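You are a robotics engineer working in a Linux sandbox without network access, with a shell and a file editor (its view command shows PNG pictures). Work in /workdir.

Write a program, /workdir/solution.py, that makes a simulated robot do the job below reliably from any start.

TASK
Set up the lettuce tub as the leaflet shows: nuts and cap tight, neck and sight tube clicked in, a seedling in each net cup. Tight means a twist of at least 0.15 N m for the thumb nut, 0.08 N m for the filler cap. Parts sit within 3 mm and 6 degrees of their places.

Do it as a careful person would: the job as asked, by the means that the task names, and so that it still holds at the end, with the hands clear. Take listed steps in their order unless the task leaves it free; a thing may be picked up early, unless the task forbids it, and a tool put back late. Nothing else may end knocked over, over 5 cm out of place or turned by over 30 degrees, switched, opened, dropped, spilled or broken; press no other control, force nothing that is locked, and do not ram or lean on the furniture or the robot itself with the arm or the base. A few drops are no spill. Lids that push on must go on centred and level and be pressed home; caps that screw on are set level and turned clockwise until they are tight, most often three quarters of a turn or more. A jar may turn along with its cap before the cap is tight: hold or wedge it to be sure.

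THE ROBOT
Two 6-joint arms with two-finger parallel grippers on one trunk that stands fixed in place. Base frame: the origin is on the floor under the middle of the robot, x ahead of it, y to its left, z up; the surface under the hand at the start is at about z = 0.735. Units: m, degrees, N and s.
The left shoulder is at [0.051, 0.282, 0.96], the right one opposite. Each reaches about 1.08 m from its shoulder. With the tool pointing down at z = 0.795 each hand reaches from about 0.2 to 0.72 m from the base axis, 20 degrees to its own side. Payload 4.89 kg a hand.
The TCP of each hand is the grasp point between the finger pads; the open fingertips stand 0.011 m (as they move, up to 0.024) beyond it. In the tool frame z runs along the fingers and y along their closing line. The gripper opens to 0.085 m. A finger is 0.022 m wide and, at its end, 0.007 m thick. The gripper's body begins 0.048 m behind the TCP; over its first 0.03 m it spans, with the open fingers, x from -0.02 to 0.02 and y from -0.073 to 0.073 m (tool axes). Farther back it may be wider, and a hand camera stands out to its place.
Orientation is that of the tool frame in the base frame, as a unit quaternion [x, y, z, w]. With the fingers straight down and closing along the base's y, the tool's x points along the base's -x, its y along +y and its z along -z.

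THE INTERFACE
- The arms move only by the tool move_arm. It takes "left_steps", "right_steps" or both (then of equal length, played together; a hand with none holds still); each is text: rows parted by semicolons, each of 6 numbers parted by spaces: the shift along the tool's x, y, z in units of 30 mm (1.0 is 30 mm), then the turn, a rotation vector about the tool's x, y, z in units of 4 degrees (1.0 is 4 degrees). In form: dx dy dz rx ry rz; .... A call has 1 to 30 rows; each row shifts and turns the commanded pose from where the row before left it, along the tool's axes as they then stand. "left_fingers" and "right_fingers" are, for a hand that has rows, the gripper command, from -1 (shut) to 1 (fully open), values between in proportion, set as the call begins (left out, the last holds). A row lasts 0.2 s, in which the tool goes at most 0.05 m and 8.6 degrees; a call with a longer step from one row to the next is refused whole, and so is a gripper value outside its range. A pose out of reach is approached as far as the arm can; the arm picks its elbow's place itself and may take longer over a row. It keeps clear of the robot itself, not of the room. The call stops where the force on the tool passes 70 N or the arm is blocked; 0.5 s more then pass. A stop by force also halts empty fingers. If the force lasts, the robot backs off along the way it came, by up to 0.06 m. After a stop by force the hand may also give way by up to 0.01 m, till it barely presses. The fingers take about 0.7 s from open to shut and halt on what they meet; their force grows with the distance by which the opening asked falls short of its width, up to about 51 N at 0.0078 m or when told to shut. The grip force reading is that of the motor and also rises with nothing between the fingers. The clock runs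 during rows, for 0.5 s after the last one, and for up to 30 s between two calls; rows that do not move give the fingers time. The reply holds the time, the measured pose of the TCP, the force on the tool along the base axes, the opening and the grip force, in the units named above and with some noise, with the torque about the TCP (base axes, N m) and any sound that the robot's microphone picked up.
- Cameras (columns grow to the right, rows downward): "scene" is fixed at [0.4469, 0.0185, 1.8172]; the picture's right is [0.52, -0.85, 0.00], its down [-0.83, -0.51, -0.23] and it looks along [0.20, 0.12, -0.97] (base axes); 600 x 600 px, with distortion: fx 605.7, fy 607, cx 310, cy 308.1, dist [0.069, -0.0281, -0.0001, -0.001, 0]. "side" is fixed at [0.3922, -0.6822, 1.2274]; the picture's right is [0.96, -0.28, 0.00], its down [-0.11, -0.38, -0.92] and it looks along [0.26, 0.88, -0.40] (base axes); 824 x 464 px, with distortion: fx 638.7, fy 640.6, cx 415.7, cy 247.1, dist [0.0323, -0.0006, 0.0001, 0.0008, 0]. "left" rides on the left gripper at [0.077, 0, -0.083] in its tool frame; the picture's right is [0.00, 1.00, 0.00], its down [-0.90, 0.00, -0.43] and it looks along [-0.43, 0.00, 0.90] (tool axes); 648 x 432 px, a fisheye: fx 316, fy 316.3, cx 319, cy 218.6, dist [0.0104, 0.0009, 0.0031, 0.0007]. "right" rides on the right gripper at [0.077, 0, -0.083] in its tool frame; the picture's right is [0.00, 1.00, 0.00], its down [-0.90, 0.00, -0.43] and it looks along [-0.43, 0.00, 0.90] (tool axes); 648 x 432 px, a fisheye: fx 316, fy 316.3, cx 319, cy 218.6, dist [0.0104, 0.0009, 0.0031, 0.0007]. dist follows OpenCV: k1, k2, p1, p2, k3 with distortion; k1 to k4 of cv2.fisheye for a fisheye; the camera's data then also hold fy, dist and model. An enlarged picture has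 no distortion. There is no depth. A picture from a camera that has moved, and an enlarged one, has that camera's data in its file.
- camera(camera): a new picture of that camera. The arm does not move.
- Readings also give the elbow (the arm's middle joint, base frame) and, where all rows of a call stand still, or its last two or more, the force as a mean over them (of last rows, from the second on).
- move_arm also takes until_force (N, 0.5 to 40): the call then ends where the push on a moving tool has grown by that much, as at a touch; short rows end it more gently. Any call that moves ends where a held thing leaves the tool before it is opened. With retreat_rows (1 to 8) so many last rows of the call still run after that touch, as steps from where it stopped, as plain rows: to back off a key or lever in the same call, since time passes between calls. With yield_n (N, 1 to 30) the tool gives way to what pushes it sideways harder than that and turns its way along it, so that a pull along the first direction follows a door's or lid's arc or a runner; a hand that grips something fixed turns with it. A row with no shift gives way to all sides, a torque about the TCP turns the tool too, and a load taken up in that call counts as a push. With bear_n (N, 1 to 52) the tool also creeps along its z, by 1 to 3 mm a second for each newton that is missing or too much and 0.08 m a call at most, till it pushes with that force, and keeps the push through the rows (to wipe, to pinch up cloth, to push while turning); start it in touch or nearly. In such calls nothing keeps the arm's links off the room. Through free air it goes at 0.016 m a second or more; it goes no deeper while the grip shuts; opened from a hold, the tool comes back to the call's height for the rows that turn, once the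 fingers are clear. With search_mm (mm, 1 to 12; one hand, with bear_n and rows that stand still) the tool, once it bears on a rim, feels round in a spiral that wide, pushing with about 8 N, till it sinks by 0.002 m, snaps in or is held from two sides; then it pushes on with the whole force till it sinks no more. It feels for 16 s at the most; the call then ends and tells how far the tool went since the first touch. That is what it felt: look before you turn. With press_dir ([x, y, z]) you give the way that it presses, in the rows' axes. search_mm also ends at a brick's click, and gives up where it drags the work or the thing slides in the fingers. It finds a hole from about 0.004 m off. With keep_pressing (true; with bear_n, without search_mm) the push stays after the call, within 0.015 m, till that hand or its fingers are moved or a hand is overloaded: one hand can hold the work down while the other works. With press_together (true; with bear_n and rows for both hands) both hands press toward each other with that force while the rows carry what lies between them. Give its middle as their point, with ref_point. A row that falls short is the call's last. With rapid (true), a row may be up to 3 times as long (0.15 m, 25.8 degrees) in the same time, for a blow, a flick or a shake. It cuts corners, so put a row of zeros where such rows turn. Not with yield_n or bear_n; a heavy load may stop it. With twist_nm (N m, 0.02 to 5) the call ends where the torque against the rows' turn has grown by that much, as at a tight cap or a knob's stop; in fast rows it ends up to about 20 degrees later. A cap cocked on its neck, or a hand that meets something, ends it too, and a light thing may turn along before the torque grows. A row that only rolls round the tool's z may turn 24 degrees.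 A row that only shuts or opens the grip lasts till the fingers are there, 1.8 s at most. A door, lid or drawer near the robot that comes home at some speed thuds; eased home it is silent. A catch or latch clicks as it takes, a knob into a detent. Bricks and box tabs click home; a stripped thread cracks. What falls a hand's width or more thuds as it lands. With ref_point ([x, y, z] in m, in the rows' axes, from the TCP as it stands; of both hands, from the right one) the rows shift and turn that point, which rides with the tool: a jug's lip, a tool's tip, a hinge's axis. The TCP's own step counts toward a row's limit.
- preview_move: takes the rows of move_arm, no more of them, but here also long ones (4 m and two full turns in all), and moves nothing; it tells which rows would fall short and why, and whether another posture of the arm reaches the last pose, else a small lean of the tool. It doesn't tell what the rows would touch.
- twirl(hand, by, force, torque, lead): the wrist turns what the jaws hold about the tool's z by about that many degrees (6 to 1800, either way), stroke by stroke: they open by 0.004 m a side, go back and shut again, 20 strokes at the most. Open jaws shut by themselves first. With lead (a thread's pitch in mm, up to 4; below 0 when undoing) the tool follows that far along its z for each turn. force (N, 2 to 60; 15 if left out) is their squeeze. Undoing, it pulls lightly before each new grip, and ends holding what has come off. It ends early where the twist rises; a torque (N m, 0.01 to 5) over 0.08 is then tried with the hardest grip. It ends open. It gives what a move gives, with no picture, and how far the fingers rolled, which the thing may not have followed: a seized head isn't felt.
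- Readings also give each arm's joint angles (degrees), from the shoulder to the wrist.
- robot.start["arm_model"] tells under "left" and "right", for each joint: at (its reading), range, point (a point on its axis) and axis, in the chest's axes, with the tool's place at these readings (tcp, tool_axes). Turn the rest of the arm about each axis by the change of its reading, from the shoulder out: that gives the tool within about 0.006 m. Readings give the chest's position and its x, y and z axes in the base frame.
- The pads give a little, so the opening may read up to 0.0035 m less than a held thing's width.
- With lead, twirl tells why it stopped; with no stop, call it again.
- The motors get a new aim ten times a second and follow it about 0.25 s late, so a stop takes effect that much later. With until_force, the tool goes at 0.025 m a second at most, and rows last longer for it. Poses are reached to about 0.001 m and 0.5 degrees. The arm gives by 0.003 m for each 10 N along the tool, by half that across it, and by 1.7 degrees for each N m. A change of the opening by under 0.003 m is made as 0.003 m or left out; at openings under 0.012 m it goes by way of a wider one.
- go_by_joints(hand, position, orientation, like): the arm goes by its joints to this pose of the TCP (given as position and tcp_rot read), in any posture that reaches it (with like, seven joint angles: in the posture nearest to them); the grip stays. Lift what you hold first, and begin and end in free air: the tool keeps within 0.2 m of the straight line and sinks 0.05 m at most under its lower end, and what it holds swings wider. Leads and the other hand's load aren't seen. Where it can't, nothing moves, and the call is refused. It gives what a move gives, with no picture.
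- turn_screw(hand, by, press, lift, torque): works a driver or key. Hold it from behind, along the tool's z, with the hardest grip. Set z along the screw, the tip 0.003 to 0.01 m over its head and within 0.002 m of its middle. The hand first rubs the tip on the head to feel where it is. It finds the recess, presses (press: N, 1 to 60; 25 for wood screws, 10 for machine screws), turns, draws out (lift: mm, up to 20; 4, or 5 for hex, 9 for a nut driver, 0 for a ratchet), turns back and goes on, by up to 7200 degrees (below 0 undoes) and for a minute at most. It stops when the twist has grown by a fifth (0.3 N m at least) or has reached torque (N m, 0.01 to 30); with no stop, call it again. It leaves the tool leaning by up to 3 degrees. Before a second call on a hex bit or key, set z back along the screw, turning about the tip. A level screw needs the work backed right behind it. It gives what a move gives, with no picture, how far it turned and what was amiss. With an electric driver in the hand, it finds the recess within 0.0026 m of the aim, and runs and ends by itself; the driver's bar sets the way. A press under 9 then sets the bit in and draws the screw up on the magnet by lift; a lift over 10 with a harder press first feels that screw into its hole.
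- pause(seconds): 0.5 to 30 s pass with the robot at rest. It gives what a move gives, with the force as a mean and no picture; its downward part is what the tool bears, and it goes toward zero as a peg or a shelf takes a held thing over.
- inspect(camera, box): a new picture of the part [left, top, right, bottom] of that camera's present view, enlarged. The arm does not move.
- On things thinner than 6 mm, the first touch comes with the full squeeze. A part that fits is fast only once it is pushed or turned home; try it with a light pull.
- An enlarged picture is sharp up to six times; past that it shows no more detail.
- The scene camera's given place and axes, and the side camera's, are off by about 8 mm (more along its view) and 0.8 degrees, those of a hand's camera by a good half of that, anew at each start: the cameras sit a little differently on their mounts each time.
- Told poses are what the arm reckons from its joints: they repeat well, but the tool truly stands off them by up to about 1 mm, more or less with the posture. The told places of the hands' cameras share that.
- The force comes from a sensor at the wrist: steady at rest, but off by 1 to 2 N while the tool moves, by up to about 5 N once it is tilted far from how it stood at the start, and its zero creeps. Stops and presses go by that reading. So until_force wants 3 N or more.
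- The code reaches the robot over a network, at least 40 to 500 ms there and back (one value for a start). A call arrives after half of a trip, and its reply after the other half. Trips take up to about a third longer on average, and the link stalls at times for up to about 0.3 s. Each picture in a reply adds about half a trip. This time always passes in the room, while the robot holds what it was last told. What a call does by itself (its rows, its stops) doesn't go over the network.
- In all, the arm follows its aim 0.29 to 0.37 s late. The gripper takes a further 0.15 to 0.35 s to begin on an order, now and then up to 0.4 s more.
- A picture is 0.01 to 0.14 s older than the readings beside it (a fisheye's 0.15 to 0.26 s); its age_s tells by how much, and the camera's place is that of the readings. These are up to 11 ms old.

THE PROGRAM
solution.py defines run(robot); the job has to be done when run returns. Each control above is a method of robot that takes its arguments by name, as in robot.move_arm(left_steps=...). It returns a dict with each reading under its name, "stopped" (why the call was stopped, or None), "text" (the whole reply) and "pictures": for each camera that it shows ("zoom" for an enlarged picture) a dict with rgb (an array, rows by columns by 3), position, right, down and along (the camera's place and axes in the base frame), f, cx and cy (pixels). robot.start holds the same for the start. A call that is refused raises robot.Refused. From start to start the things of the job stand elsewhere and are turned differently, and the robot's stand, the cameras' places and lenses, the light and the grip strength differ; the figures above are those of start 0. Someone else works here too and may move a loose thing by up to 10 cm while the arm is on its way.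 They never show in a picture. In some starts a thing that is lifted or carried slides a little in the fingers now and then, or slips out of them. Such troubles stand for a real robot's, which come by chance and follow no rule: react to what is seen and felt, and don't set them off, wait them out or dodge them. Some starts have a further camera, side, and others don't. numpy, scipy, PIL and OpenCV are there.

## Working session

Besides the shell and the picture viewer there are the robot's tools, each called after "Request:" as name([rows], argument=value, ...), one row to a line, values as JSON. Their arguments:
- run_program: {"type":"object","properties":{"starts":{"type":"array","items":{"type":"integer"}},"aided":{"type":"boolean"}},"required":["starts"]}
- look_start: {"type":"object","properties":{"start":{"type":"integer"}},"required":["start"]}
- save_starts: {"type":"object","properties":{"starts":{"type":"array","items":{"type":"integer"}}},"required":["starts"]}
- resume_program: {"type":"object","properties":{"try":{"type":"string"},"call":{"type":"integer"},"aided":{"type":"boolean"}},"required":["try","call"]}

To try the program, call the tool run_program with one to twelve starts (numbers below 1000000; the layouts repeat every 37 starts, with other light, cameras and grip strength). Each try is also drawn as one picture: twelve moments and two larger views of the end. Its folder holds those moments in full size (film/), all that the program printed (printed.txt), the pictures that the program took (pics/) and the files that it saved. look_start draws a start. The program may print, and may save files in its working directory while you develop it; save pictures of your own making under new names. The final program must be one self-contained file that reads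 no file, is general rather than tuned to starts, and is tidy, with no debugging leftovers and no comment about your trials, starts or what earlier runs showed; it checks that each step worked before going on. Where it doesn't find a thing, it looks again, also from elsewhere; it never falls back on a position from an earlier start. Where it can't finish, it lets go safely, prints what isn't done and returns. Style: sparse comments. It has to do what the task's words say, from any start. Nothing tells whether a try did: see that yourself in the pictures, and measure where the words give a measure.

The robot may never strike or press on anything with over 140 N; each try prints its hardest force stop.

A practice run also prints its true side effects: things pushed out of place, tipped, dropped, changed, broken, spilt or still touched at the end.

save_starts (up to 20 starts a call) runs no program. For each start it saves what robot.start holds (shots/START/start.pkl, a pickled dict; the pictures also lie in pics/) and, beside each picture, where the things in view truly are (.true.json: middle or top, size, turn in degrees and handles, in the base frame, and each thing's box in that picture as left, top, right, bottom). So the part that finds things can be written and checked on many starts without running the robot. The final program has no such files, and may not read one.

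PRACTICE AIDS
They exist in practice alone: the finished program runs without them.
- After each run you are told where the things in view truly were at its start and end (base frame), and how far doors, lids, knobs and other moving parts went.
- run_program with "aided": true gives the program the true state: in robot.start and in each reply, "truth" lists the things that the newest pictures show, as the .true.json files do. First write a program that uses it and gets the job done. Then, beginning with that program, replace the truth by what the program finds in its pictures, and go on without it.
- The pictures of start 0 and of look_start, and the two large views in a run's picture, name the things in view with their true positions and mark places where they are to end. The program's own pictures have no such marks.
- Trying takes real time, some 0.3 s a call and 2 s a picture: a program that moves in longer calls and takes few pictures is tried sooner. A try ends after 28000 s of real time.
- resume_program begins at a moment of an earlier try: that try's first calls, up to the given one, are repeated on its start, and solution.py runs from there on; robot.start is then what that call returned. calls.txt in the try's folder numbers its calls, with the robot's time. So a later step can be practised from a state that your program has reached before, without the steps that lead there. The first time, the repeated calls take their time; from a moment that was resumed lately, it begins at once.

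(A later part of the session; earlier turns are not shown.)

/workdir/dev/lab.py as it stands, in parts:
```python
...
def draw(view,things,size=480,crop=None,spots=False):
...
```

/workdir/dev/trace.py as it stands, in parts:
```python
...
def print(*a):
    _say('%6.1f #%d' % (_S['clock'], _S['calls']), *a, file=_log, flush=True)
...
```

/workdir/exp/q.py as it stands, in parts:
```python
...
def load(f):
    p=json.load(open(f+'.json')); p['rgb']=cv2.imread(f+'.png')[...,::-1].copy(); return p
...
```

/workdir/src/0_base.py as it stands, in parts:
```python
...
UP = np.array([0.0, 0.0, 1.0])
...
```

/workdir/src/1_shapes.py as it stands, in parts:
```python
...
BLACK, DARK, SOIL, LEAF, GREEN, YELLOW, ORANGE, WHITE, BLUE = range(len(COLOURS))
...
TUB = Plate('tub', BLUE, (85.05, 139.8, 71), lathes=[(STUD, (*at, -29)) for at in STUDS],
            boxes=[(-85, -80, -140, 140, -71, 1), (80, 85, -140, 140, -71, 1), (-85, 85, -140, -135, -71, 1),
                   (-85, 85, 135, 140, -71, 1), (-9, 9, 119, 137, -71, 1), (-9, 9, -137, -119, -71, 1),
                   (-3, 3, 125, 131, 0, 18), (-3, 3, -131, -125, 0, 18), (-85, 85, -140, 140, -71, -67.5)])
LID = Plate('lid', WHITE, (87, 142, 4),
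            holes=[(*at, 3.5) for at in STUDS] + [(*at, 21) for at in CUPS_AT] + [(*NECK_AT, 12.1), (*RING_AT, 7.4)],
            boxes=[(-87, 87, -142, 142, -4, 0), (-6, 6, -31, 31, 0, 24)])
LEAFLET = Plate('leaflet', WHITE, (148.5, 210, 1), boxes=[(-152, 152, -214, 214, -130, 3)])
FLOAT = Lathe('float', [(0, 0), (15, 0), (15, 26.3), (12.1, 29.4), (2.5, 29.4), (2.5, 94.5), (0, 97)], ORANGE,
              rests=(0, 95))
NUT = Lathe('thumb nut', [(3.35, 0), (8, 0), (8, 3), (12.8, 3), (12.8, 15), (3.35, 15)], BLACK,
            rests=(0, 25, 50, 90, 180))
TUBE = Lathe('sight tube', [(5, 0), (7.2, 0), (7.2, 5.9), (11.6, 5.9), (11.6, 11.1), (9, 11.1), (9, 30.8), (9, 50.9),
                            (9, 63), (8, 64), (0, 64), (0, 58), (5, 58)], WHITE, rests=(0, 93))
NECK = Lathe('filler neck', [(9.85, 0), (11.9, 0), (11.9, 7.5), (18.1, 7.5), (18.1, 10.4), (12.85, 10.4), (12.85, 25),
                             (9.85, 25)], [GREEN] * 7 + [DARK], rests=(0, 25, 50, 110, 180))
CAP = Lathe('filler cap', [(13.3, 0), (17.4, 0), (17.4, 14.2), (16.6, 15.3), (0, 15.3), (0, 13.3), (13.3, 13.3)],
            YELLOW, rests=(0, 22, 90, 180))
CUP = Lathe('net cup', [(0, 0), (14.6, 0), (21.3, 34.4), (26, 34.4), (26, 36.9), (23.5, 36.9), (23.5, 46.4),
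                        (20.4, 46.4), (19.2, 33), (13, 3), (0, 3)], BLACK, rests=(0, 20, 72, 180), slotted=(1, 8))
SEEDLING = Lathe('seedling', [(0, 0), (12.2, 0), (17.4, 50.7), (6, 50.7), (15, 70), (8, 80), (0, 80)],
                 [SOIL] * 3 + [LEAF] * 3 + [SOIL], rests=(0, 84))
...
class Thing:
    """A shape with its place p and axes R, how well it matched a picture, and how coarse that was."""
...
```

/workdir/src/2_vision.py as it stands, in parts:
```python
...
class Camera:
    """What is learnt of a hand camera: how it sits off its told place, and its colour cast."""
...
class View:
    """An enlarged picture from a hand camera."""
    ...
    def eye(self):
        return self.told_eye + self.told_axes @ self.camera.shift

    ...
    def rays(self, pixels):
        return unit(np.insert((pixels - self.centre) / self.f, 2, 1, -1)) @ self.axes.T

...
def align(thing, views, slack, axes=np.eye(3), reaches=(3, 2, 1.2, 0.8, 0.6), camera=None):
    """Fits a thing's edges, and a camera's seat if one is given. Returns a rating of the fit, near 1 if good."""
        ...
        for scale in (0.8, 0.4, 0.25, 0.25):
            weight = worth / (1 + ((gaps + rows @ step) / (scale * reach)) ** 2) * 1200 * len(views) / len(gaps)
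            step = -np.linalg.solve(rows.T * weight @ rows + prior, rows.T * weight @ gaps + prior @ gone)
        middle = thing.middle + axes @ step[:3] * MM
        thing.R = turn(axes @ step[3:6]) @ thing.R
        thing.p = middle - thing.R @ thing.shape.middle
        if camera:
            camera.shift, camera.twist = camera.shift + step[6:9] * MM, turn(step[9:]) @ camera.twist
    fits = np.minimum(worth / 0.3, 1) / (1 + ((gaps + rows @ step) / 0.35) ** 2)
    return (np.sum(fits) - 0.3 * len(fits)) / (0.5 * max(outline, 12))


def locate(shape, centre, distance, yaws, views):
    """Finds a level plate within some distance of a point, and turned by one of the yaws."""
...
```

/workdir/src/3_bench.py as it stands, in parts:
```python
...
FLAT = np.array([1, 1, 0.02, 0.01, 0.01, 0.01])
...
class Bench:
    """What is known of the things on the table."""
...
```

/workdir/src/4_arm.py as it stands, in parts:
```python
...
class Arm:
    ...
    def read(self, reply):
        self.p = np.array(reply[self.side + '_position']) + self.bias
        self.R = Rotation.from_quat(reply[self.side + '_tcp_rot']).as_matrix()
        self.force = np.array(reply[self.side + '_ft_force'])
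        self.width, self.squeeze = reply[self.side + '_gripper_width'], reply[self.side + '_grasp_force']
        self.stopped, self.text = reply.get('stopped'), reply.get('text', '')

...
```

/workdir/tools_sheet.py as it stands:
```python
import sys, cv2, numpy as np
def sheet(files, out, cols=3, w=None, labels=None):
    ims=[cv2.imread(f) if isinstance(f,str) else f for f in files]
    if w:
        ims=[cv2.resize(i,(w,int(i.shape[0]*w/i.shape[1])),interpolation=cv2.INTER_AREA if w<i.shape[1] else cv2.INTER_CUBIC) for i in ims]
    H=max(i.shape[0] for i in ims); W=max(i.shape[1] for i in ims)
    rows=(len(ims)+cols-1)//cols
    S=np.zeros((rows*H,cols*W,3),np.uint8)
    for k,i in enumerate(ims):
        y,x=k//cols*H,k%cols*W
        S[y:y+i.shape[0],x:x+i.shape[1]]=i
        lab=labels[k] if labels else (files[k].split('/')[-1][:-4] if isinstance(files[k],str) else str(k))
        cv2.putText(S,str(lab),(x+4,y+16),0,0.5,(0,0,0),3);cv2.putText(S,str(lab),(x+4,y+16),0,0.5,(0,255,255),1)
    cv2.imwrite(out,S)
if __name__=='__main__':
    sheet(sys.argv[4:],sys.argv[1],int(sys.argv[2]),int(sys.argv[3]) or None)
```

```bash
cd /workdir && cat src/6_hands.py src/7_job.py
```

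```text
# ---------------------------------------------------------------- looking, taking and putting down

TILES = [(-200, 150), (110, 130), (-40, 330), (120, -160), (130, -440), (-190, -440), (-200, -140)]
SPOTS = list(product((-205, -275), (-60, -150, 30, -240, 120, -330)))


class Hands:
    """Both arms at the bench. One works while the other is parked."""

    def __init__(self, robot):
        self.robot, self.bench = robot, None
        self.left, self.right = Arm(robot, 'left'), Arm(robot, 'right')
        self.arm, self.views = self.right, []

    @property
    def arms(self):
        return [self.arm, self.left if self.arm is self.right else self.right]

    def room(self, p, R):
        """The least gap in mm that the hand and its load have in each pose."""
        arm = self.arm
        if not self.bench:
            return (p[:, 2] - 0.98) / MM
        centres, radii = arm.body(p, R, arm.width)
        if arm.load:
            centres = np.concatenate([centres, placed(arm.load.hull, p, R)], 1)
            radii = np.r_[radii, 0 * arm.load.hull[:, 0]]
        return np.min(self.bench.clearance(centres, *[self.bench.lid] * bool(arm.load and arm.load.shape is LID)) - radii, 1)

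    def travel(self, p, R, opening=None):
        """Goes straight if the way is free, else up, across and down, and no higher than it must."""
        arm = self.arm
        rolls = arm.roll(arm.p, arm.R), arm.roll(p, R)

        def route(t, top, pull):
            points = arm.p + t[:, None] * (p - arm.p)
            points[:, 2] = top or points[:, 2]
            points += pull * np.sin(np.pi * t)[:, None] * unit((arm.shoulder - points) * [1, 1, 0])
            z = unit(arm.R[:, 2] + t[:, None] * (R[:, 2] - arm.R[:, 2]))
            return points, arm.axes(points, z, rolls[0] + t * (rolls[1] - rolls[0]))

        for top, pull in [(0, 0), *product(max(arm.p[2], p[2]) + np.arange(0, 0.26, 0.02), (0, 0.08))]:
            points, axes = route(np.linspace(0, 1, 41), top, pull)
            if arm.spare(points, axes[..., 2]).min() > 0.002 and self.room(points, axes).min() > (14 if top else 22):
                break
        else:
            raise Trouble('there is no free way for the hand')
        pace = 0.6 if arm.load else 1
        length, swing = norm(np.diff(points, axis=0)).sum(), norm(turn_of(np.swapaxes(axes[:-1], 1, 2) @ axes[1:])).sum()
        points, axes = route(np.linspace(0, 1, int(max(length / 0.06, swing / 15) / pace) + 2), top, pull)
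        legs = [([(arm.p, arm.R), (points[0], axes[0])]), list(zip(points, axes)), [(points[-1], axes[-1]), (p, R)]]
        poses = []
        for leg in legs:
            (a, _), (b, B) = leg[0], leg[-1]
            if leg is legs[1]:
                poses += leg[1:] + leg[-1:] * 2
            elif norm(b - a) > 2 * MM:
                poses += [(q, B) for q in np.linspace(a, b, int(norm(b - a) / 0.04 / pace) + 2)[1:]] + [(b, B)] * 2
        arm.follow(*map(np.array, zip(*poses)), still=0, rapid=True, opening=opening)
        if arm.stopped or norm(arm.p - p) > 6 * MM:
            raise Trouble(f'the hand did not arrive: {arm.stopped}')

    def park(self):
        arm = self.arm
        aside = min(self.bench.tub.p[1] + 0.33, 0.55) if arm is self.left and self.bench else 0.55 * arm.mirror
        p = np.array([0.32, aside, 1.08])
        self.travel(p, arm.axes(p, -UP, 0.0), OPEN)

    def use(self, arm):
        if arm is not self.arm:
            self.park()
            self.arm = arm

    def turn_to(self, point):
        """Changes arms where the other one reaches a point much better."""
        self.use(max(self.arms, key=lambda arm: min(arm.spare(point, -UP), 0.03) + 0.02 * (arm is self.arm)))

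    def view(self, point, half, distance, roll=0.0, lean=0):
        """Points the hand at a spot, as near to the way asked as it can, and takes a picture."""
        arm = self.arm
        z = np.repeat(-tilted(range(0, 56, 5), 30)[0][..., 2], 3, 0)
        extra = np.resize([0, 0.05, 0.1], len(z))
        p = point - (distance + extra)[:, None] * z
        R = arm.axes(p, z, np.full(len(z), roll))
        costs = angle(z, lean - UP) + 300 * extra + 1e3 * (arm.spare(p, z) < 0.02) + 1e3 * (self.room(p, R) < 25)
        best = np.argmin(costs)
        if costs[best] > 1e3:
            raise Trouble('the hand cannot get a view')
        self.travel(p[best], R[best], OPEN)
        return arm.look(point, half)

    # ------------------------------------------------------------ first look

    def find_tub(self):
        for x, y in ((0.66, 0.2), (0.6, -0.1), (0.45, 0.3)):
            view = self.view(np.array([x, y, 0.8]), 0.35, 0.3)
            pixels = np.argwhere(cv2.erode(view.evidence[BLUE] * ~view.blind, np.ones((9, 9))) > 200)[:, ::-1]
            if len(pixels) > 3000:
                ray = view.rays(np.median(pixels, 0))
                centre = view.eye + ray * (0.79 - view.eye[2]) / ray[2] + 0.025 * UP
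                tub = locate(TUB, centre, 0.06, np.arange(-85.0, 90, 5), [view])
                if align(tub, [view], 20 * FLAT + [0, 0, 0, 0, 0, 5], reaches=(14, 10, 6, 4, 3)) > 0.3:
                    return tub
        raise Trouble('the tub is not in sight')

    def calibrate(self):
        """Learns how the hand's camera sits, from views of the tub. Returns the tub as this hand sees it."""
        tub, camera = self.bench.tub.copy(), self.arm.camera
        out = unit((tub.p - self.arm.shoulder) * [1, 1, 0])
        aside = np.cross(UP, out)
        views = [self.view(tub.p, 0.16, 0.18, roll, lean) for roll, lean in
                 ((0, 0), (110, 0), (40, 0.3 * out + 0.5 * aside), (-40, 0.3 * out - 0.5 * aside), (-110, 0))]
        for reaches in ((14, 10, 10, 6, 4, 2.5), (4, 2.5, 1.4, 1.2, 1.2)):
            rating = align(tub, views, np.array([20, 20, 1, 0.05, 0.05, 5]), reaches=reaches, camera=camera)
        if rating < 0.3:
            raise Trouble('the views of the tub do not agree')
        return tub

    def survey(self):
        self.use(self.left)
        self.bench = Bench(self.find_tub())
        self.bench = bench = Bench(self.calibrate())
        views = []
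        for arm, tiles in ((self.left, TILES[:3]), (self.right, TILES[3:])):
            self.use(arm)
            if arm is self.right:
                self.calibrate()
            seen = [self.view(bench.tub.at(x, y, -75), 0.2, 0.28) for x, y in tiles]
            balance(seen, placed(np.array(list(product(range(-350, -130, 20), range(-400, 400, 20), [-80]))) * MM,
                                 bench.tub.p, bench.tub.R))
            views += seen
        for view in views:
            view.screen([bench.tub])
        settle(bench.leaflet, views, np.array([8, 25, 0.1, 0.1, 0.1, 2]))
        align(bench.leaflet, views, np.array([5, 20, 0.1, 0.01, 0.01, 1]), reaches=(10, 6, 4, 2))
        bench.find_lid(views[:3])
        for view in views:
            bench.scan(view)

    # ------------------------------------------------------------ single things

    def examine(self, thing):
        """Takes two close views. Returns the thing with its exact pose, or None if it is not there."""
        bench, point, shape = self.bench, thing.middle, thing.shape
        self.turn_to(point)
        first = np.copysign(50, self.arm.roll(self.arm.p, self.arm.R))
        half, distance = (0.22, 0.24) if shape is LID else (0.11, 0.15)
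        self.views = [self.view(point, half, distance, roll) for roll in (first, -first)]
        if shape is LID:
            bench.find_lid(self.views)
        for view in self.views:
            bench.scan(view)
        if shape is LID:
            return bench.lid
        thing = min(bench.all(shape), key=lambda t: norm(t.middle - point), default=None)
        if thing is None or norm(thing.middle - point) > 0.05:
            return None
        bench.study(thing, self.views)
        if thing.score < 0.55:
            bench.loose.remove(thing)
            return None
        return thing

    def look_around(self, point, roll=0.0):
        self.turn_to(point)
        view = self.view(point, 0.22, 0.27, roll)
        if not self.bench.lid:
            self.bench.find_lid([view])
        self.bench.scan(view)

    def find(self, shape):
        bench = self.bench
        places = [(bench.tub.at(x, y, -75), roll) for roll in (80.0, -80.0) for x, y in TILES + [(0, 0), (-200, 400)]]
        for _ in range(30):
            thing = min(bench.all(shape), default=None,
                        key=lambda t: norm(t.p - bench.tub.p) - t.score + RNG.uniform(0, 0.1))
            if thing:
                found = self.examine(thing)
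                if found:
                    return found
                self.look_around(thing.middle)
            elif places:
                self.look_around(*places.pop(0))
        raise Missing(f'no {shape.name} is in sight')

    def take(self, thing, way):
        bench, arm, grip, shape = self.bench, way.arm, way.grip, thing.shape
        self.use(arm)
        p, R = grip.poses(thing.p, thing.R)
        self.travel(p + 0.055 * UP, R, grip.opening)
        view = arm.look(thing.middle, max(0.06, shape.radius))
        bench.confirm(thing, view, self.views)
        p, R = grip.poses(thing.p, thing.R)
        arm.adjust(p * [1, 1, 0] + arm.p * UP, R)
        if arm.feel_down(p[2], 6 * MM, 5):
            raise Trouble(f'the fingers met something at the {shape.name}')
        arm.adjust(p, R)
        arm.grip(grip.ask)
        if shape is SEEDLING and arm.squeeze < 2:
            arm.grip(grip.ask - 3 * MM)
        if abs(arm.width - grip.width) > 6 * MM or arm.squeeze < 1.2:
            raise Trouble(f'the grip missed the {shape.name}')
        arm.load = thing.seen_from(p, R)
        if thing in bench.loose:
            bench.loose.remove(thing)
        self.lift()

    def lift(self):
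        """Lifts the load, and first draws it out from under a neighbour if need be."""
        arm = self.arm
        column = arm.held.hull + np.arange(3, 60, 6)[:, None, None] * MM * UP
        shifts = np.r_[[0 * UP], 12 * MM * heading(np.arange(0, 360, 45.0))]
        gaps = [min([t.distance(column + shift).min() for t in self.bench.loose], default=9) for shift in shifts]
        if gaps[0] < 1.5 * (1 + (arm.load.shape is LID)) and max(gaps) > gaps[0] + 2:
            arm.line(arm.p + 4 * MM * UP)
            arm.line(arm.p + shifts[np.argmax(gaps)], step=0.004)
        arm.line(arm.p + 0.025 * UP, step=0.008, still=0)
        if arm.stopped:
            raise Trouble(f'the {arm.load.shape.name} did not come up: {arm.stopped}')

    def tool_for(self, goal):
        R = goal.R @ self.arm.load.R.T
        return goal.p - R @ self.arm.load.p, R

    def check_load(self, view):
        """Refits the load in the fingers."""
        arm = self.arm
        held = arm.held
        view.screen([])
        slack = np.array([1.5, 0.3, 1.5, 0.3, 4, 0.3])
        settle(held, [view], slack, arm.R)
        align(held, [view], slack, arm.R)
        return held

    def let_go(self, opening):
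        arm = self.arm
        arm.grip(opening)
        arm.load = None
        arm.line(arm.p + 0.06 * UP, step=0.015, still=0)

    def free_spots(self, shape, tilt):
        bench = self.bench
        spots = [bench.tub.at(x, y, TABLE[5]) for x, y in SPOTS]
        spots = [p for p in spots if all(norm(t.middle - p) > 0.075 + t.shape.height / 2 for t in bench.loose)]
        R = turn([0, tilt, 0])
        return [Thing(shape, p + shape.sole(tilt) * UP - R @ shape.middle, R) for p in spots[:4]]

    def put_down(self, way):
        arm = self.arm
        p, R = self.tool_for(way.goal)
        self.travel(p + 0.03 * UP, R)
        self.check_load(arm.look(arm.held.middle, 0.06))
        arm.feel_down(p[2] - 5 * MM, 10 * MM, 3)
        thing = arm.held
        self.let_go(way.grip.opening)
        thing.score = 1.0
        self.bench.loose.append(thing)

    def set_aside(self, thing, depth=0):
        """Stands a thing on a free spot, or else lays it there, or else clears a neighbour away."""
        bench, shape = self.bench, thing.shape
        goals = self.free_spots(shape, 0) + self.free_spots(shape, min(shape.rests, key=lambda t: abs(t - 90)))
        way = plan(bench, self.arms, thing, goals, 180)
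        if way:
            self.take(thing, way)
            self.put_down(way)
            return
        others = sorted(set(bench.loose) - {thing}, key=lambda t: t.distance(thing.hull).min())[:3]
        for count in range(1, len(others) + 1) if depth < 2 else ():
            if plan(bench, self.arms, thing, goals, 180, others[:count]):
                other = self.examine(others[count - 1])
                return other and self.set_aside(other, depth + 1)
        raise Trouble(f'no grip fits the {shape.name} where it lies')

    def fetch(self, goal, lean):
        """Ends with a part in the hand, held so that it can go to the goal."""
        for _ in range(6):
            thing = self.find(goal.shape)
            way = (thing.tilt < 1 or goal.shape is LID) and plan(self.bench, self.arms, thing, [goal], lean)
            if way:
                self.take(thing, way)
                return way
            if goal.shape is not LID:
                self.set_aside(thing)
        raise Trouble(f'the {goal.shape.name} would not come to hand')

    def recover(self):
        """Sets down what the hand still holds, frees the hand and looks at what lies about."""
        arm, bench = self.arm, self.bench
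        if arm.load and arm.squeeze > 1.2 and arm.width > 3 * MM:
            arm.line(arm.p + 0.04 * UP, step=0.01)
        else:
            self.let_go(min(arm.width + 8 * MM, OPEN))
        self.look_around(arm.p * [1, 1, 0] + bench.ground(arm.p) * UP)


# ---------------------------------------------------------------- the job

class Job(Hands):
    """The leaflet's steps."""

    def insert(self, way, above, depth, short, force=4):
        """Brings the load over its place and lowers it till it is 'short' of it. Heights are in mm."""
        arm, bench, goal = self.arm, self.bench, way.goal
        p, R = self.tool_for(goal)
        self.travel(p + (above + 12) * MM * UP, R)
        view = arm.look(goal.p + depth * MM * UP, 0.16 if goal.shape is LID else 0.075)
        self.check_load(view)
        if goal.shape is not LID:
            goal.p = goal.p + bench.drift(view, arm.held)
        p, R = self.tool_for(goal)
        arm.adjust(p * [1, 1, 0] + arm.p * UP, R)
        if not arm.feel_down(p[2] + (depth + 3) * MM, 0, force):
            arm.adjust(p + (depth + 3) * MM * UP, R)
            arm.feel_down(p[2] + (short - 2.5) * MM, min(depth + 5, 14) * MM, force)
        if arm.p[2] > p[2] + (short + 2.5) * MM and goal.shape is not SEEDLING:
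            arm.press(8, search_mm=3)
        if arm.p[2] > p[2] + (short + 2.5) * MM:
            raise Trouble(f'the {goal.shape.name} did not go in')
        return p

    def drop_in(self, way, above, depth, short=0):
        self.insert(way, above, depth, short)
        self.let_go(way.grip.opening)

    def click_in(self, way, above, depth):
        arm = self.arm
        p = self.insert(way, above, depth, 1.6)
        arm.press(50)
        heard = 'snap' in arm.text
        self.let_go(way.grip.opening)
        if not heard:
            raise Trouble(f'the {way.goal.shape.name} did not click')

    def screw_on(self, way, pitch, torque):
        arm = self.arm
        self.insert(way, 13.3, 13.3, 6.3)
        for _ in range(4):
            arm.read(self.robot.twirl(hand=arm.side, by=1800, force=20, torque=torque, lead=pitch))
            if arm.stopped:
                break
        tight = 'torque asked' in (arm.stopped or '')
        self.let_go(way.grip.opening)
        if not tight:
            raise Trouble(f'the {way.goal.shape.name} did not get tight')

    def steps(self):
        yield FLOAT, (*RING_AT, -67.5), 10, lambda way: self.drop_in(way, 10, 10)
        yield LID, (0, 0, 5), 0, lambda way: self.drop_in(way, 29, 17)
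        for at in STUDS:
            yield NUT, (*at, -0.5), 0, lambda way: self.screw_on(way, 1, 0.25)
        yield TUBE, (*RING_AT, -5.9), 0, lambda way: self.click_in(way, 30.5, 5.9)
        yield NECK, (*NECK_AT, -7.5), 0, lambda way: self.click_in(way, 7.5, 7.5)
        yield CAP, (*NECK_AT, 4.2), 0, lambda way: self.screw_on(way, 2, 0.13)
        for at in CUPS_AT:
            yield CUP, (*at, -34.4), 20, lambda way: self.drop_in(way, 34.4, 34.4)
        for at in CUPS_AT:
            yield SEEDLING, (*at, -27), 20, lambda way: self.drop_in(way, 39, 39, 2.5)

    def assemble(self):
        bench = self.bench
        for shape, at, lean, method in self.steps():
            base = bench.lid if bench.closed else bench.tub
            goal = Thing(shape, base.at(*at), base.R)
            for _ in range(3):
                try:
                    method(self.fetch(goal, lean))
                    break
                except Trouble as trouble:
                    print(f'Trying again: {trouble}.')
                    self.recover()
            else:
                raise Trouble(f'the {shape.name} is not in place')
            if shape is LID:
                bench.lid = goal
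                self.seat_lid()
            bench.fitted.append(goal)

    def seat_lid(self):
        bench = self.bench
        views = [self.view(bench.lid.p, 0.16, 0.16, roll) for roll in (60, -60)]
        align(bench.lid, views, np.array([2, 2, 0.3, 0.05, 0.05, 1]))


def run(robot):
    job = Job(robot)
    try:
        job.survey()
        job.assemble()
    except Trouble as trouble:
        print(f'Not done: {trouble}.')
    job.park()
```

```bash
cd /workdir && cat dev/trace.py dev/only.py dev/lab.py build.sh; cat dev/t_det.py dev/t_cal2.py; ls runs/012_start0/pics
```

```text
# ======== development tail: logging only ========
import builtins, pickle, time, traceback, os
np.set_printoptions(precision=2, suppress=True, linewidth=200)
_log = open('log.txt', 'w'); _say = builtins.print
_S = dict(clock=0, n=0, calls=0, job=None, t0=time.time())
def print(*a):
    _say('%6.1f #%d' % (_S['clock'], _S['calls']), *a, file=_log, flush=True)
def _loc(p):
    b = _S['job'].bench
    return np.round(b.tub.local(p), 1) if b else np.round(p, 3)
def _desc(t):
    return '%s@%s t%.0f s%.2f' % (t.shape.name.split()[-1], _loc(t.p), t.tilt, t.score) if t else 'None'
class _Robot:
    def __init__(s, robot): s.robot, s.start, s.Refused = robot, robot.start, robot.Refused
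    def __getattr__(s, name):
        def call(**kw):
            r = getattr(s.robot, name)(**kw); _S['calls'] += 1; _S['clock'] = r.get('clock', _S['clock']); _S['reply'] = r
            if name != 'inspect':
                side = kw.get('hand') or ('left' if 'left_steps' in kw else 'right')
                extra = [l[:260] for l in r['text'].split('\n') if l.strip() and not l.startswith(('stopped in row', 'left_', 'right_', 'chest', 'clock', 'left joints', 'right joints'))]
                opts = {k.split('_')[-1] if 'fing' in k else k: (round(v, 2) if isinstance(v, float) else v) for k, v in kw.items() if 'steps' not in k and k not in ('rapid', 'hand')}
                _say('        #%d' % _S['calls'], name[:4], side[0], kw.get(side + '_steps', '').count(';') + 1, opts or '', _loc(np.array(r[side + '_position']) + getattr(_S['job'], side).bias),
                     'F', np.round(r[side + '_ft_force']), 'w%.1f g%.1f' % (r[side + '_gripper_width'] * 1000, r[side + '_grasp_force']), (r['stopped'] or '')[:110], *extra, file=_log, flush=True)
            return r
        return call
def _wrap(cls, name, after):
    f = getattr(cls, name)
    def g(self, *a, **k):
        r = f(self, *a, **k); after(self, r, *a, **k); return r
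    setattr(cls, name, g)
def _state():
    j = _S['job']; b = j.bench; f = lambda t: t and (t.shape.name, t.p, t.R, t.score, t.grain)
    return dict(cams={a.side: (a.camera.shift, a.camera.twist, a.camera.cast, a.bias, f(a.load)) for a in j.arms}, arm=j.arm.side,
                bench=b and dict(tub=f(b.tub), lid=f(b.lid), leaflet=f(b.leaflet), loose=[f(t) for t in b.loose], fitted=[f(t) for t in b.fitted]))
def _looked(arm, view, centre, half):
    pic = dict(_S['reply']['pictures']['zoom']); pic['rgb'] = cv2.imencode('.jpg', pic['rgb'], [cv2.IMWRITE_JPEG_QUALITY, 96, cv2.IMWRITE_JPEG_SAMPLING_FACTOR, cv2.IMWRITE_JPEG_SAMPLING_FACTOR_444])[1]
    _S['n'] += 1; view.n = _S['n']
    with open('views.pkl', 'ab') as f: pickle.dump(dict(n=_S['n'], call=_S['calls'], pic=pic, side=arm.side, w=arm.width, state=_state(), centre=centre, truth=_S['reply'].get('truth')), f)
    _say('        #%d view %d bias' % (_S['calls'], _S['n']), arm.bias / MM, turn_of(arm.R.T @ view.tool_R), file=_log, flush=True)
_wrap(Arm, 'look', _looked)
_wrap(Hands, 'calibrate', lambda j, r: print('cal', j.arm.side, r.p, turn_of(r.R), j.arm.camera.shift / MM, turn_of(j.arm.camera.twist)))
_wrap(Hands, 'survey', lambda j, r: print('survey', _desc(j.bench.lid), _desc(j.bench.leaflet), *[_desc(t) for t in j.bench.loose]))
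_wrap(Hands, 'examine', lambda j, r, t: print('examine', _desc(t), '->', _desc(r), [v.n for v in j.views]))
_wrap(Bench, 'drift', lambda b, r, *a: print('drift', r / MM))
_confirm = Bench.confirm
def _c(b, t, v, e):
    p = t.middle
    try: _confirm(b, t, v, e)
    finally: print('confirm', _desc(t), (t.middle - p) / MM, 'shows %.2f' % v.shows(t))
Bench.confirm = _c
def _load(j, r, v):
    h = j.arm.held; print('load', _desc(r), (r.middle - h.middle) @ j.arm.R / MM, turn_of(r.R @ h.R.T) @ j.arm.R, 'shows %.2f' % v.shows(r), 'view', v.n)
_wrap(Hands, 'check_load', _load)
_plan = plan
def plan(bench, arms, thing, goals, lean, without=()):
    t0 = time.process_time(); w = _plan(bench, arms, thing, goals, lean, without)
    print('plan', _desc(thing), len(without), '->', w and '%s lean %d width %.0f open %.0f cost %.1f %s' % (w.arm.side, w.grip.lean, w.grip.width / MM, w.grip.opening / MM, w.cost, _desc(w.goal)), '%.1fs' % (time.process_time() - t0))
    return w
_init = Job.__init__
def _i(self, robot): _S['job'] = self; _init(self, robot)
Job.__init__ = _i
_run = run
def run(robot):
    try: _run(_Robot(robot))
    except Exception: print(traceback.format_exc()); _say('CRASH')
    print('end: real %.0f s, cpu %.0f s' % (time.time() - _S['t0'], time.process_time()))
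_steps = Job.steps
Job.steps = lambda self: list(_steps(self))[:2]
import sys, glob, pickle, json, time
sys.path.insert(0,'.')
exec(''.join(open(f).read() for f in sorted(glob.glob('/workdir/src/*.py'))))
from tools_sheet import sheet
np.set_printoptions(precision=2,suppress=True,linewidth=170)
def truth(st):
    T=[]
    for c in ('scene','left','right'):
        for t in json.load(open(f'shots/{st}/pics/000_{c}.true.json'))['things']:
            if not any(t['centre']==u['centre'] for u in T): T.append(t)
    return T
def draw(view,things,size=480,crop=None,spots=False):
    im=np.clip(view.rgb[...,::-1],0,255).astype(np.uint8).copy()
    im[view.blind]=im[view.blind]*0.7+np.array([60,0,0])
    k=size/im.shape[0]; o=np.zeros(2)
    if crop is not None:
        uv=view.project(crop.shape.edges(crop.p,crop.R,view.eye)[0]); lo,hi=uv.min(0),uv.max(0); r=(hi-lo).max()*0.7; k=size/2/r; o=(lo+hi)/2-r
    M=np.array([[k,0,-k*o[0]],[0,k,-k*o[1]]]); im=cv2.warpAffine(im,M,(size,size),flags=cv2.INTER_CUBIC if k>1 else cv2.INTER_LINEAR)
    for t in things:
        X,T,N,C=t.shape.edges(t.p,t.R,view.eye)
        for p,n in zip(view.project(X),norm(N)):
            if np.abs(p).max()<1e4: cv2.circle(im,tuple(np.round((M@[*p,1])*16).astype(int)),12,(255,0,255) if n>0 else (255,255,0),-1,cv2.LINE_AA,4)
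        if crop is None:
            p=M@[*view.project(t.middle),1]
            if np.abs(p).max()<1e4: cv2.putText(im,'%s %.2f'%(t.shape.name.split()[-1][:4],t.score),tuple(p.astype(int)),0,0.4,(0,0,255),1,cv2.LINE_AA)
    return im
def draw_match(view,t,reach,size=640,crop=None,gain=1):
    im=draw(view,[],size,crop); k=size/view.rgb.shape[0]; o=np.zeros(2)
    if crop is not None:
        uv=view.project(crop.shape.edges(crop.p,crop.R,view.eye)[0]); lo,hi=uv.min(0),uv.max(0); r=(hi-lo).max()*0.7; k=size/2/r; o=(lo+hi)/2-r
    X,n,w,_=match(t,view,reach); g=dot(n,X-view.eye)
    a=(view.project(X)-o)*k; b=(view.project(X-gain*g[:,None]*n)-o)*k
    for p,q,ww in zip(a,b,w):
        P,Q=[tuple(np.round(z*16).astype(int)) for z in(p,q)]; col=(0,255,255) if ww>.5 else (0,128,255) if ww>.2 else (0,0,255)
        cv2.circle(im,P,12,(255,0,255),-1,cv2.LINE_AA,4)
        if ww>0: cv2.line(im,P,Q,col,1,cv2.LINE_AA,4)
    return im
PAL=np.array([(60,60,60),(0,0,0),(30,70,130),(60,230,120),(0,130,0),(0,255,255),(0,128,255),(255,255,255),(255,60,0)])
def evmap(v):
    e=v.evidence/255*~v.blind; e[DARK]*=0.6; k=e.argmax(0); m=e.max(0)[...,None]
    return (PAL[k]*m+np.array([200,150,200])*(1-m)).astype(np.uint8)
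def load11(st):
    cal=pickle.load(open('tmp/cal.pkl','rb')); casts=pickle.load(open('tmp/casts.pkl','rb')); cams={}
    for side in ('left','right'):
        cam=cams[side]=Camera(); cam.shift,cam.twist,c,R=cal[st,side]; cam.cast=casts[st,side]
    L=pickle.load(open(f'runs/011_start{st}/log.pkl','rb'))
    return (lambda i: View(L[i]['pic'],cams[L[i]['side']],L[i]['w'])), Thing(TUB,*cal[st,'left'][2:])
#!/bin/bash
# build.sh [dev tails...]
cd /workdir; cat src/*.py "$@" > solution.py; python3 -m py_compile solution.py && wc -l solution.py
exec(open('dev/lab.py').read())
SH={'level float':FLOAT,'thumb nut':NUT,'net cup':CUP,'lettuce seedling':SEEDLING}
ims=[]
for st in map(int,sys.argv[1:]):
    get,tub=load11(st); B=Bench(tub); B.lid=Thing(LID,tub.at(45,280,-55),turn([0,0,90.])); t0=time.time()
    V=[get(i) for i in (0,10,16,17)]; settle(B.leaflet,V,np.array([8,25,0.1,0.1,0.1,2])); align(B.leaflet,V,np.array([5,20,.1,.01,.01,1]),reaches=(10,6,4,2))
    for i in (6,10,16,17,18,19):
        v=get(i); B.scan(v)
        if i>=10 and len(sys.argv)<=4: ims.append(draw(v,B.loose,400))
    print('start',st,'%.1fs'%(time.time()-t0)); T=[t for t in truth(st) if t['name'] in SH]
    for s in COUNTS:
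        o=[]
        for t in B.loose:
            if t.shape is s:
                u=[q for q in T if SH[q['name']] is s and norm(q['centre']-t.middle)<0.02]
                for q in u: T.remove(q)
                o.append('%.2f t%d '%(t.score,t.tilt)+('e%.0f(%d)'%(norm(u[0]['centre']-t.middle)/MM,u[0]['tilt']) if u else str(tub.local(t.middle)[:2].astype(int))))
        print('  ',s.name.split()[-1]+'*'*(len(o)!=COUNTS[s]),' | '.join(o),end='\n' if s in (CUP,SEEDLING,TUBE) else '')
    if T: print('   MISSED',[(q['name'],tub.local(np.array(q['centre'])).round()) for q in T])
if ims: sheet(ims,'tmp/a.png',5)
exec(open('dev/lab.py').read())
cal=pickle.load(open('tmp/cal.pkl','rb')); res={}
for st in range(12):
    L=pickle.load(open(f'runs/011_start{st}/log.pkl','rb'))
    lid=[t for t in truth(st) if 'lid' in t['name']][0]['centre']; c=np.array([lid[0]-.045,lid[1]-.28,.815])
    for side in ('left','right'):
        cam=Camera(); V=[View(l['pic'],cam,l['w']) for i,l in enumerate(L) if l['side']==side and (l['tag']=='cal' or i in(9,10,16,19))]
        tub=Thing(TUB,c+[0.004,-0.005,0],turn([0,0,1.]))
        q=align(tub,V,np.array([20,20,1,.05,.05,5]),reaches=(14,10,6,4,2.5,1.4,1.2,1.2),camera=cam)
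        print(st,side,'q %.2f'%q,(tub.p-c)*1000,turn_of(tub.R)[2].round(2),cam.shift*1000,turn_of(cam.twist))
        res[st,side]=(cam.shift,cam.twist,tub.p,tub.R)
        if st in(0,7,8):
          for v in V:
            t=tub.copy(); q=align(t,[v],np.array([5,5,.01,.01,.01,1]),reaches=(2.5,1.4,1,0.8))
            print('     %.2f'%q,(t.p-c)*1000,turn_of(t.R)[2].round(2))
pickle.dump(res,open('tmp/cal.pkl','wb'))
000_left.json
000_left.png
000_right.json
000_right.png
000_scene.json
000_scene.png
000_side.json
000_side.png
003_zoom.json
003_zoom.png
006_zoom.json
006_zoom.png
008_zoom.json
008_zoom.png
```

```bash
cd /workdir && cat >> dev/lab.py <<'EOF'
SHAPES={s.name:s for s in (TUB,LID,LEAFLET,FLOAT,NUT,TUBE,NECK,CAP,CUP,SEEDLING)}
def records(run):
    out={}
    with open(f'/workdir/runs/{run}/views.pkl','rb') as f:
        while True:
            try: r=pickle.load(f); out[r['n']]=r
            except EOFError: return out
def mk(t):
    if not t: return None
    x=Thing(SHAPES[t[0]],t[1],t[2]); x.score,x.grain=t[3:5]; return x
def restore(r,state=None):
    s=state or r['state']; cam=Camera(); cam.shift,cam.twist,cam.cast,bias,load=s['cams'][r['side']]
    pic=dict(r['pic']); pic['rgb']=cv2.imdecode(pic['rgb'],1); v=View(pic,cam,r['w']); v.n=r['n']; v.load=mk(load); v.truth=r['truth']
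    b=s['bench']; B=None
    if b:
        B=Bench(mk(b['tub'])); B.lid=mk(b['lid']); B.leaflet=mk(b['leaflet']); B.loose=[mk(t) for t in b['loose']]
        B.fitted=[B.lid if t[0]=='lid' else mk(t) for t in b['fitted']]
    return v,B
EOF
cat > tmp/t.py <<'EOF'
exec(open('dev/lab.py').read())
ims=[]
for run in ('012_start0','012_start6'):
  R=records(run)
  for n in R:
    view,_=restore(R[n])
    pixels = np.argwhere(cv2.erode(view.evidence[BLUE] * ~view.blind, np.ones((9, 9))) > 200)[:, ::-1]
    print(run,n,len(pixels),view.rgb.shape,view.f); T=[]
    if len(pixels) > 3000:
        ray = view.rays(np.median(pixels, 0))
        centre = view.eye + ray * (0.79 - view.eye[2]) / ray[2] + 0.025 * UP
        tub = locate(TUB, centre, 0.06, np.arange(-85.0, 90, 5), [view]); print(centre,tub.p,tub.score)
        print(align(tub, [view], 20 * FLAT + [0, 0, 0, 0, 0, 5], reaches=(14, 10, 6, 4, 3)),tub.p); T=[tub]
    ims.append(draw(view,T,400))
sheet(ims,'tmp/a.png',3)
EOF
python3 tmp/t.py
```

```text
012_start0 1 20623 (648, 648, 3) 253.4
[0.65 0.24 0.82] [0.66 0.23 0.82] 1.0
0.11832382520641715 [0.66 0.23 0.82]
012_start0 2 15916 (648, 648, 3) 176.9
[0.67 0.26 0.82] [0.66 0.22 0.82] 0.9315277777777777
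-0.7054092099890237 [0.66 0.22 0.81]
012_start0 3 11222 (648, 648, 3) 272.0
[0.65 0.25 0.82] [0.66 0.23 0.81] 0.7255501089324619
0.1113071414486136 [0.66 0.23 0.82]
012_start6 1 13842 (648, 648, 3) 253.5
[0.75 0.18 0.82] [0.75 0.18 0.82] 0.9235294117647058
-0.6261002268699647 [0.75 0.17 0.81]
012_start6 2 10138 (648, 648, 3) 177.9
[0.76 0.21 0.82] [0.75 0.17 0.81] 0.9013888888888889
-0.1266256659028227 [0.75 0.17 0.81]
012_start6 3 5937 (648, 648, 3) 270.9
[0.75 0.23 0.82] [0.74 0.17 0.81] 0.6216666666666666
-0.20300333383302038 [0.74 0.17 0.81]
```

View /workdir/tmp/a.png

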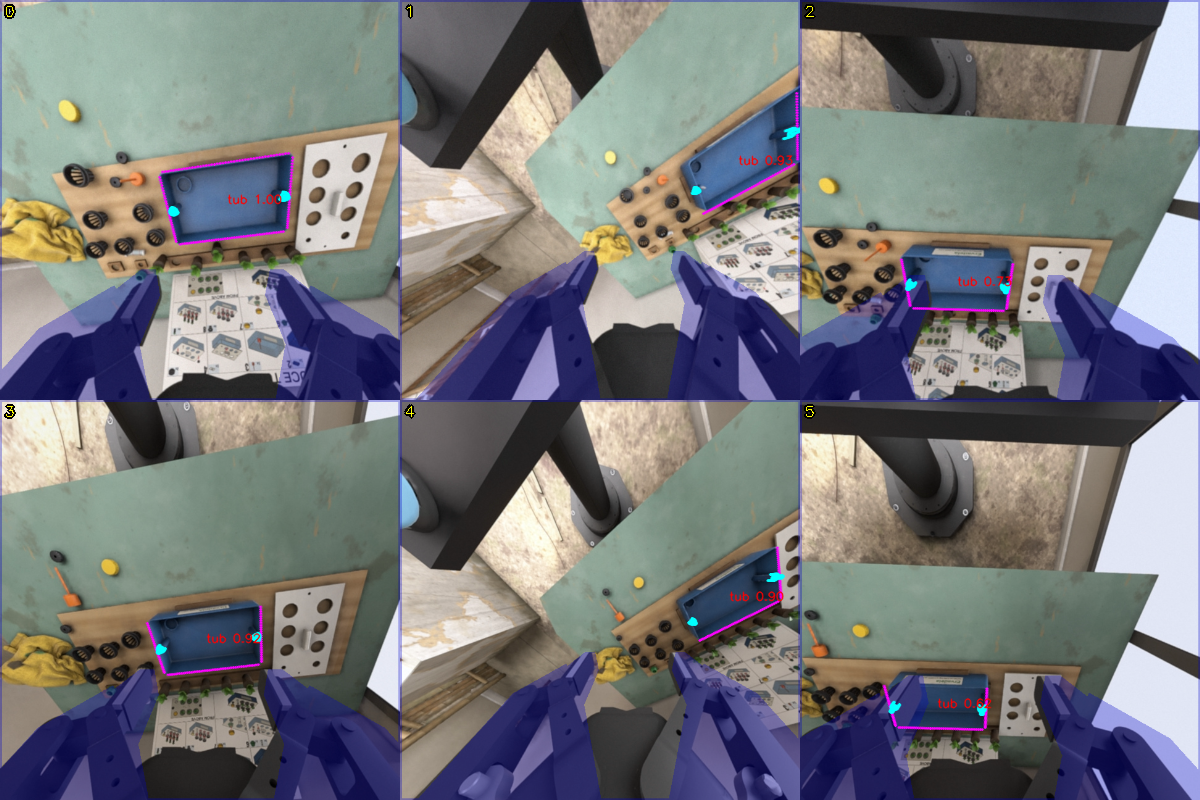

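```bash
cd /workdir && python3 - <<'EOF'
import re
s=open('src/2_vision.py').read()
s=s.replace("(1 + ((gaps + rows @ step) / 0.35) ** 2)\n    return","(1 + ((gaps + rows @ step) / max(0.35, 0.4 * reach)) ** 2)\n    return")
open('src/2_vision.py','w').write(s)
s=open('src/6_hands.py').read()
s=s.replace("""                if align(tub, [view], 20 * FLAT + [0, 0, 0, 0, 0, 5], reaches=(14, 10, 6, 4, 3)) > 0.3:
                    return tub
""","""                align(tub, [view], 20 * FLAT + [0, 0, 0, 0, 0, 5], reaches=(14, 10, 6, 4, 3))
                if tub.score > 0.7:
                    return tub
""")
open('src/6_hands.py','w').write(s)
s=open('dev/trace.py').read()
s=s.replace("_plan = plan\n","""_align = align
def align(thing, views, *a, **k):
    r = _align(thing, views, *a, **k)
    if thing.shape in (TUB, LID) and len(views) > 1: print('align', thing.shape.name, '%.2f' % r)
    return r
_plan = plan
""")
open('dev/trace.py','w').write(s)
EOF
./build.sh dev/trace.py dev/only.py
```

```text
1441 solution.py
```

Request:
run_program(starts=[0,6], aided=true)

```text
start 0: the program ran to its end; ended at 175 s after 98 calls; force stops 0; side effects: none; picture: runs/013_start0/film.png
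truly, at the start (base frame, m): level float middle [0.58, 0.02, 0.792], turned -90.0 degrees; holed tub lid middle [0.705, 0.51, 0.77], turned 0.0 degrees; net cup middle [0.66, 0.015, 0.767], turned -90.0 degrees; lettuce seedling middle [0.83, 0.404, 0.786], turned -90.0 degrees; net cup middle [0.661, -0.118, 0.767], turned 124.0 degrees; lettuce seedling middle [0.831, 0.334, 0.786], turned -23.0 degrees; net cup middle [0.555, -0.108, 0.767], turned -1.0 degrees; lettuce seedling middle [0.831, 0.266, 0.786], turned 44.0 degrees; net cup middle [0.731, 0.027, 0.767], turned 25.0 degrees; lettuce seedling middle [0.791, 0.19, 0.786], turned 175.0 degrees; net cup middle [0.745, -0.07, 0.767], turned -90.0 degrees; lettuce seedling middle [0.829, 0.125, 0.786], turned 178.0 degrees; net cup middle [0.745, -0.155, 0.767], turned -90.0 degrees; lettuce seedling middle [0.813, 0.017, 0.786], turned 58.0 degrees; thumb nut middle [0.58, -0.04, 0.751], turned -90.0 degrees; thumb nut middle [0.531, -0.007, 0.744], turned 165.0 degrees
truly, at the end (base frame, m): level float middle [0.608, 0.131, 0.796], turned -114.0 degrees; holed tub lid middle [0.661, 0.231, 0.83], turned -91.0 degrees; net cup middle [0.66, 0.015, 0.767], turned -90.0 degrees; lettuce seedling middle [0.83, 0.404, 0.786], turned -90.0 degrees; net cup middle [0.661, -0.118, 0.767], turned 124.0 degrees; lettuce seedling middle [0.831, 0.334, 0.786], turned -23.0 degrees; net cup middle [0.555, -0.108, 0.767], turned -1.0 degrees; lettuce seedling middle [0.831, 0.266, 0.786], turned 44.0 degrees; net cup middle [0.731, 0.027, 0.767], turned 25.0 degrees; lettuce seedling middle [0.791, 0.19, 0.786], turned 175.0 degrees; net cup middle [0.745, -0.07, 0.767], turned -90.0 degrees; lettuce seedling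 middle [0.829, 0.125, 0.786], turned 178.0 degrees; net cup middle [0.745, -0.155, 0.767], turned -90.0 degrees; lettuce seedling middle [0.813, 0.017, 0.786], turned 58.0 degrees; thumb nut middle [0.58, -0.04, 0.751], turned -90.0 degrees; thumb nut middle [0.531, -0.007, 0.744], turned 165.0 degrees

start 6: the program ran to its end; ended at 194 s after 113 calls; force stops 0; side effects: none; picture: runs/013_start6/film.png
truly, at the start (base frame, m): level float middle [0.574, -0.177, 0.749], turned -90.0 degrees; holed tub lid middle [0.805, 0.46, 0.77], turned 0.0 degrees; net cup middle [0.735, -0.041, 0.767], turned 86.0 degrees; lettuce seedling middle [0.93, 0.354, 0.786], turned -90.0 degrees; net cup middle [0.76, -0.12, 0.767], turned -90.0 degrees; lettuce seedling middle [0.931, 0.284, 0.786], turned -23.0 degrees; net cup middle [0.76, -0.205, 0.767], turned -90.0 degrees; lettuce seedling middle [0.931, 0.216, 0.786], turned 44.0 degrees; net cup middle [0.845, -0.035, 0.767], turned -90.0 degrees; lettuce seedling middle [0.93, 0.146, 0.786], turned 111.0 degrees; net cup middle [0.845, -0.12, 0.767], turned -90.0 degrees; lettuce seedling middle [0.929, 0.075, 0.786], turned 178.0 degrees; net cup middle [0.845, -0.205, 0.767], turned -90.0 degrees; lettuce seedling middle [0.929, 0.004, 0.786], turned -115.0 degrees; thumb nut middle [0.504, -0.163, 0.742], turned -32.0 degrees; thumb nut middle [0.684, -0.236, 0.751], turned -68.0 degrees
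truly, at the end (base frame, m): level float middle [0.708, 0.079, 0.796], turned 96.0 degrees; holed tub lid middle [0.761, 0.179, 0.83], turned -90.0 degrees; net cup middle [0.735, -0.041, 0.767], turned 86.0 degrees; lettuce seedling middle [0.93, 0.354, 0.786], turned -90.0 degrees; net cup middle [0.76, -0.12, 0.767], turned -90.0 degrees; lettuce seedling middle [0.931, 0.284, 0.786], turned -23.0 degrees; net cup middle [0.76, -0.205, 0.767], turned -90.0 degrees; lettuce seedling middle [0.931, 0.216, 0.786], turned 44.0 degrees; net cup middle [0.845, -0.035, 0.767], turned -90.0 degrees; lettuce seedling middle [0.93, 0.146, 0.786], turned 111.0 degrees; net cup middle [0.845, -0.12, 0.767], turned -90.0 degrees; lettuce seedling middle [0.929, 0.075, 0.786], turned 178.0 degrees; net cup middle [0.845, -0.205, 0.767], turned -90.0 degrees; lettuce seedling middle [0.929, 0.004, 0.786], turned -115.0 degrees; thumb nut middle [0.504, -0.163, 0.742], turned -32.0 degrees; thumb nut middle [0.684, -0.236, 0.751], turned -68.0 degrees
```

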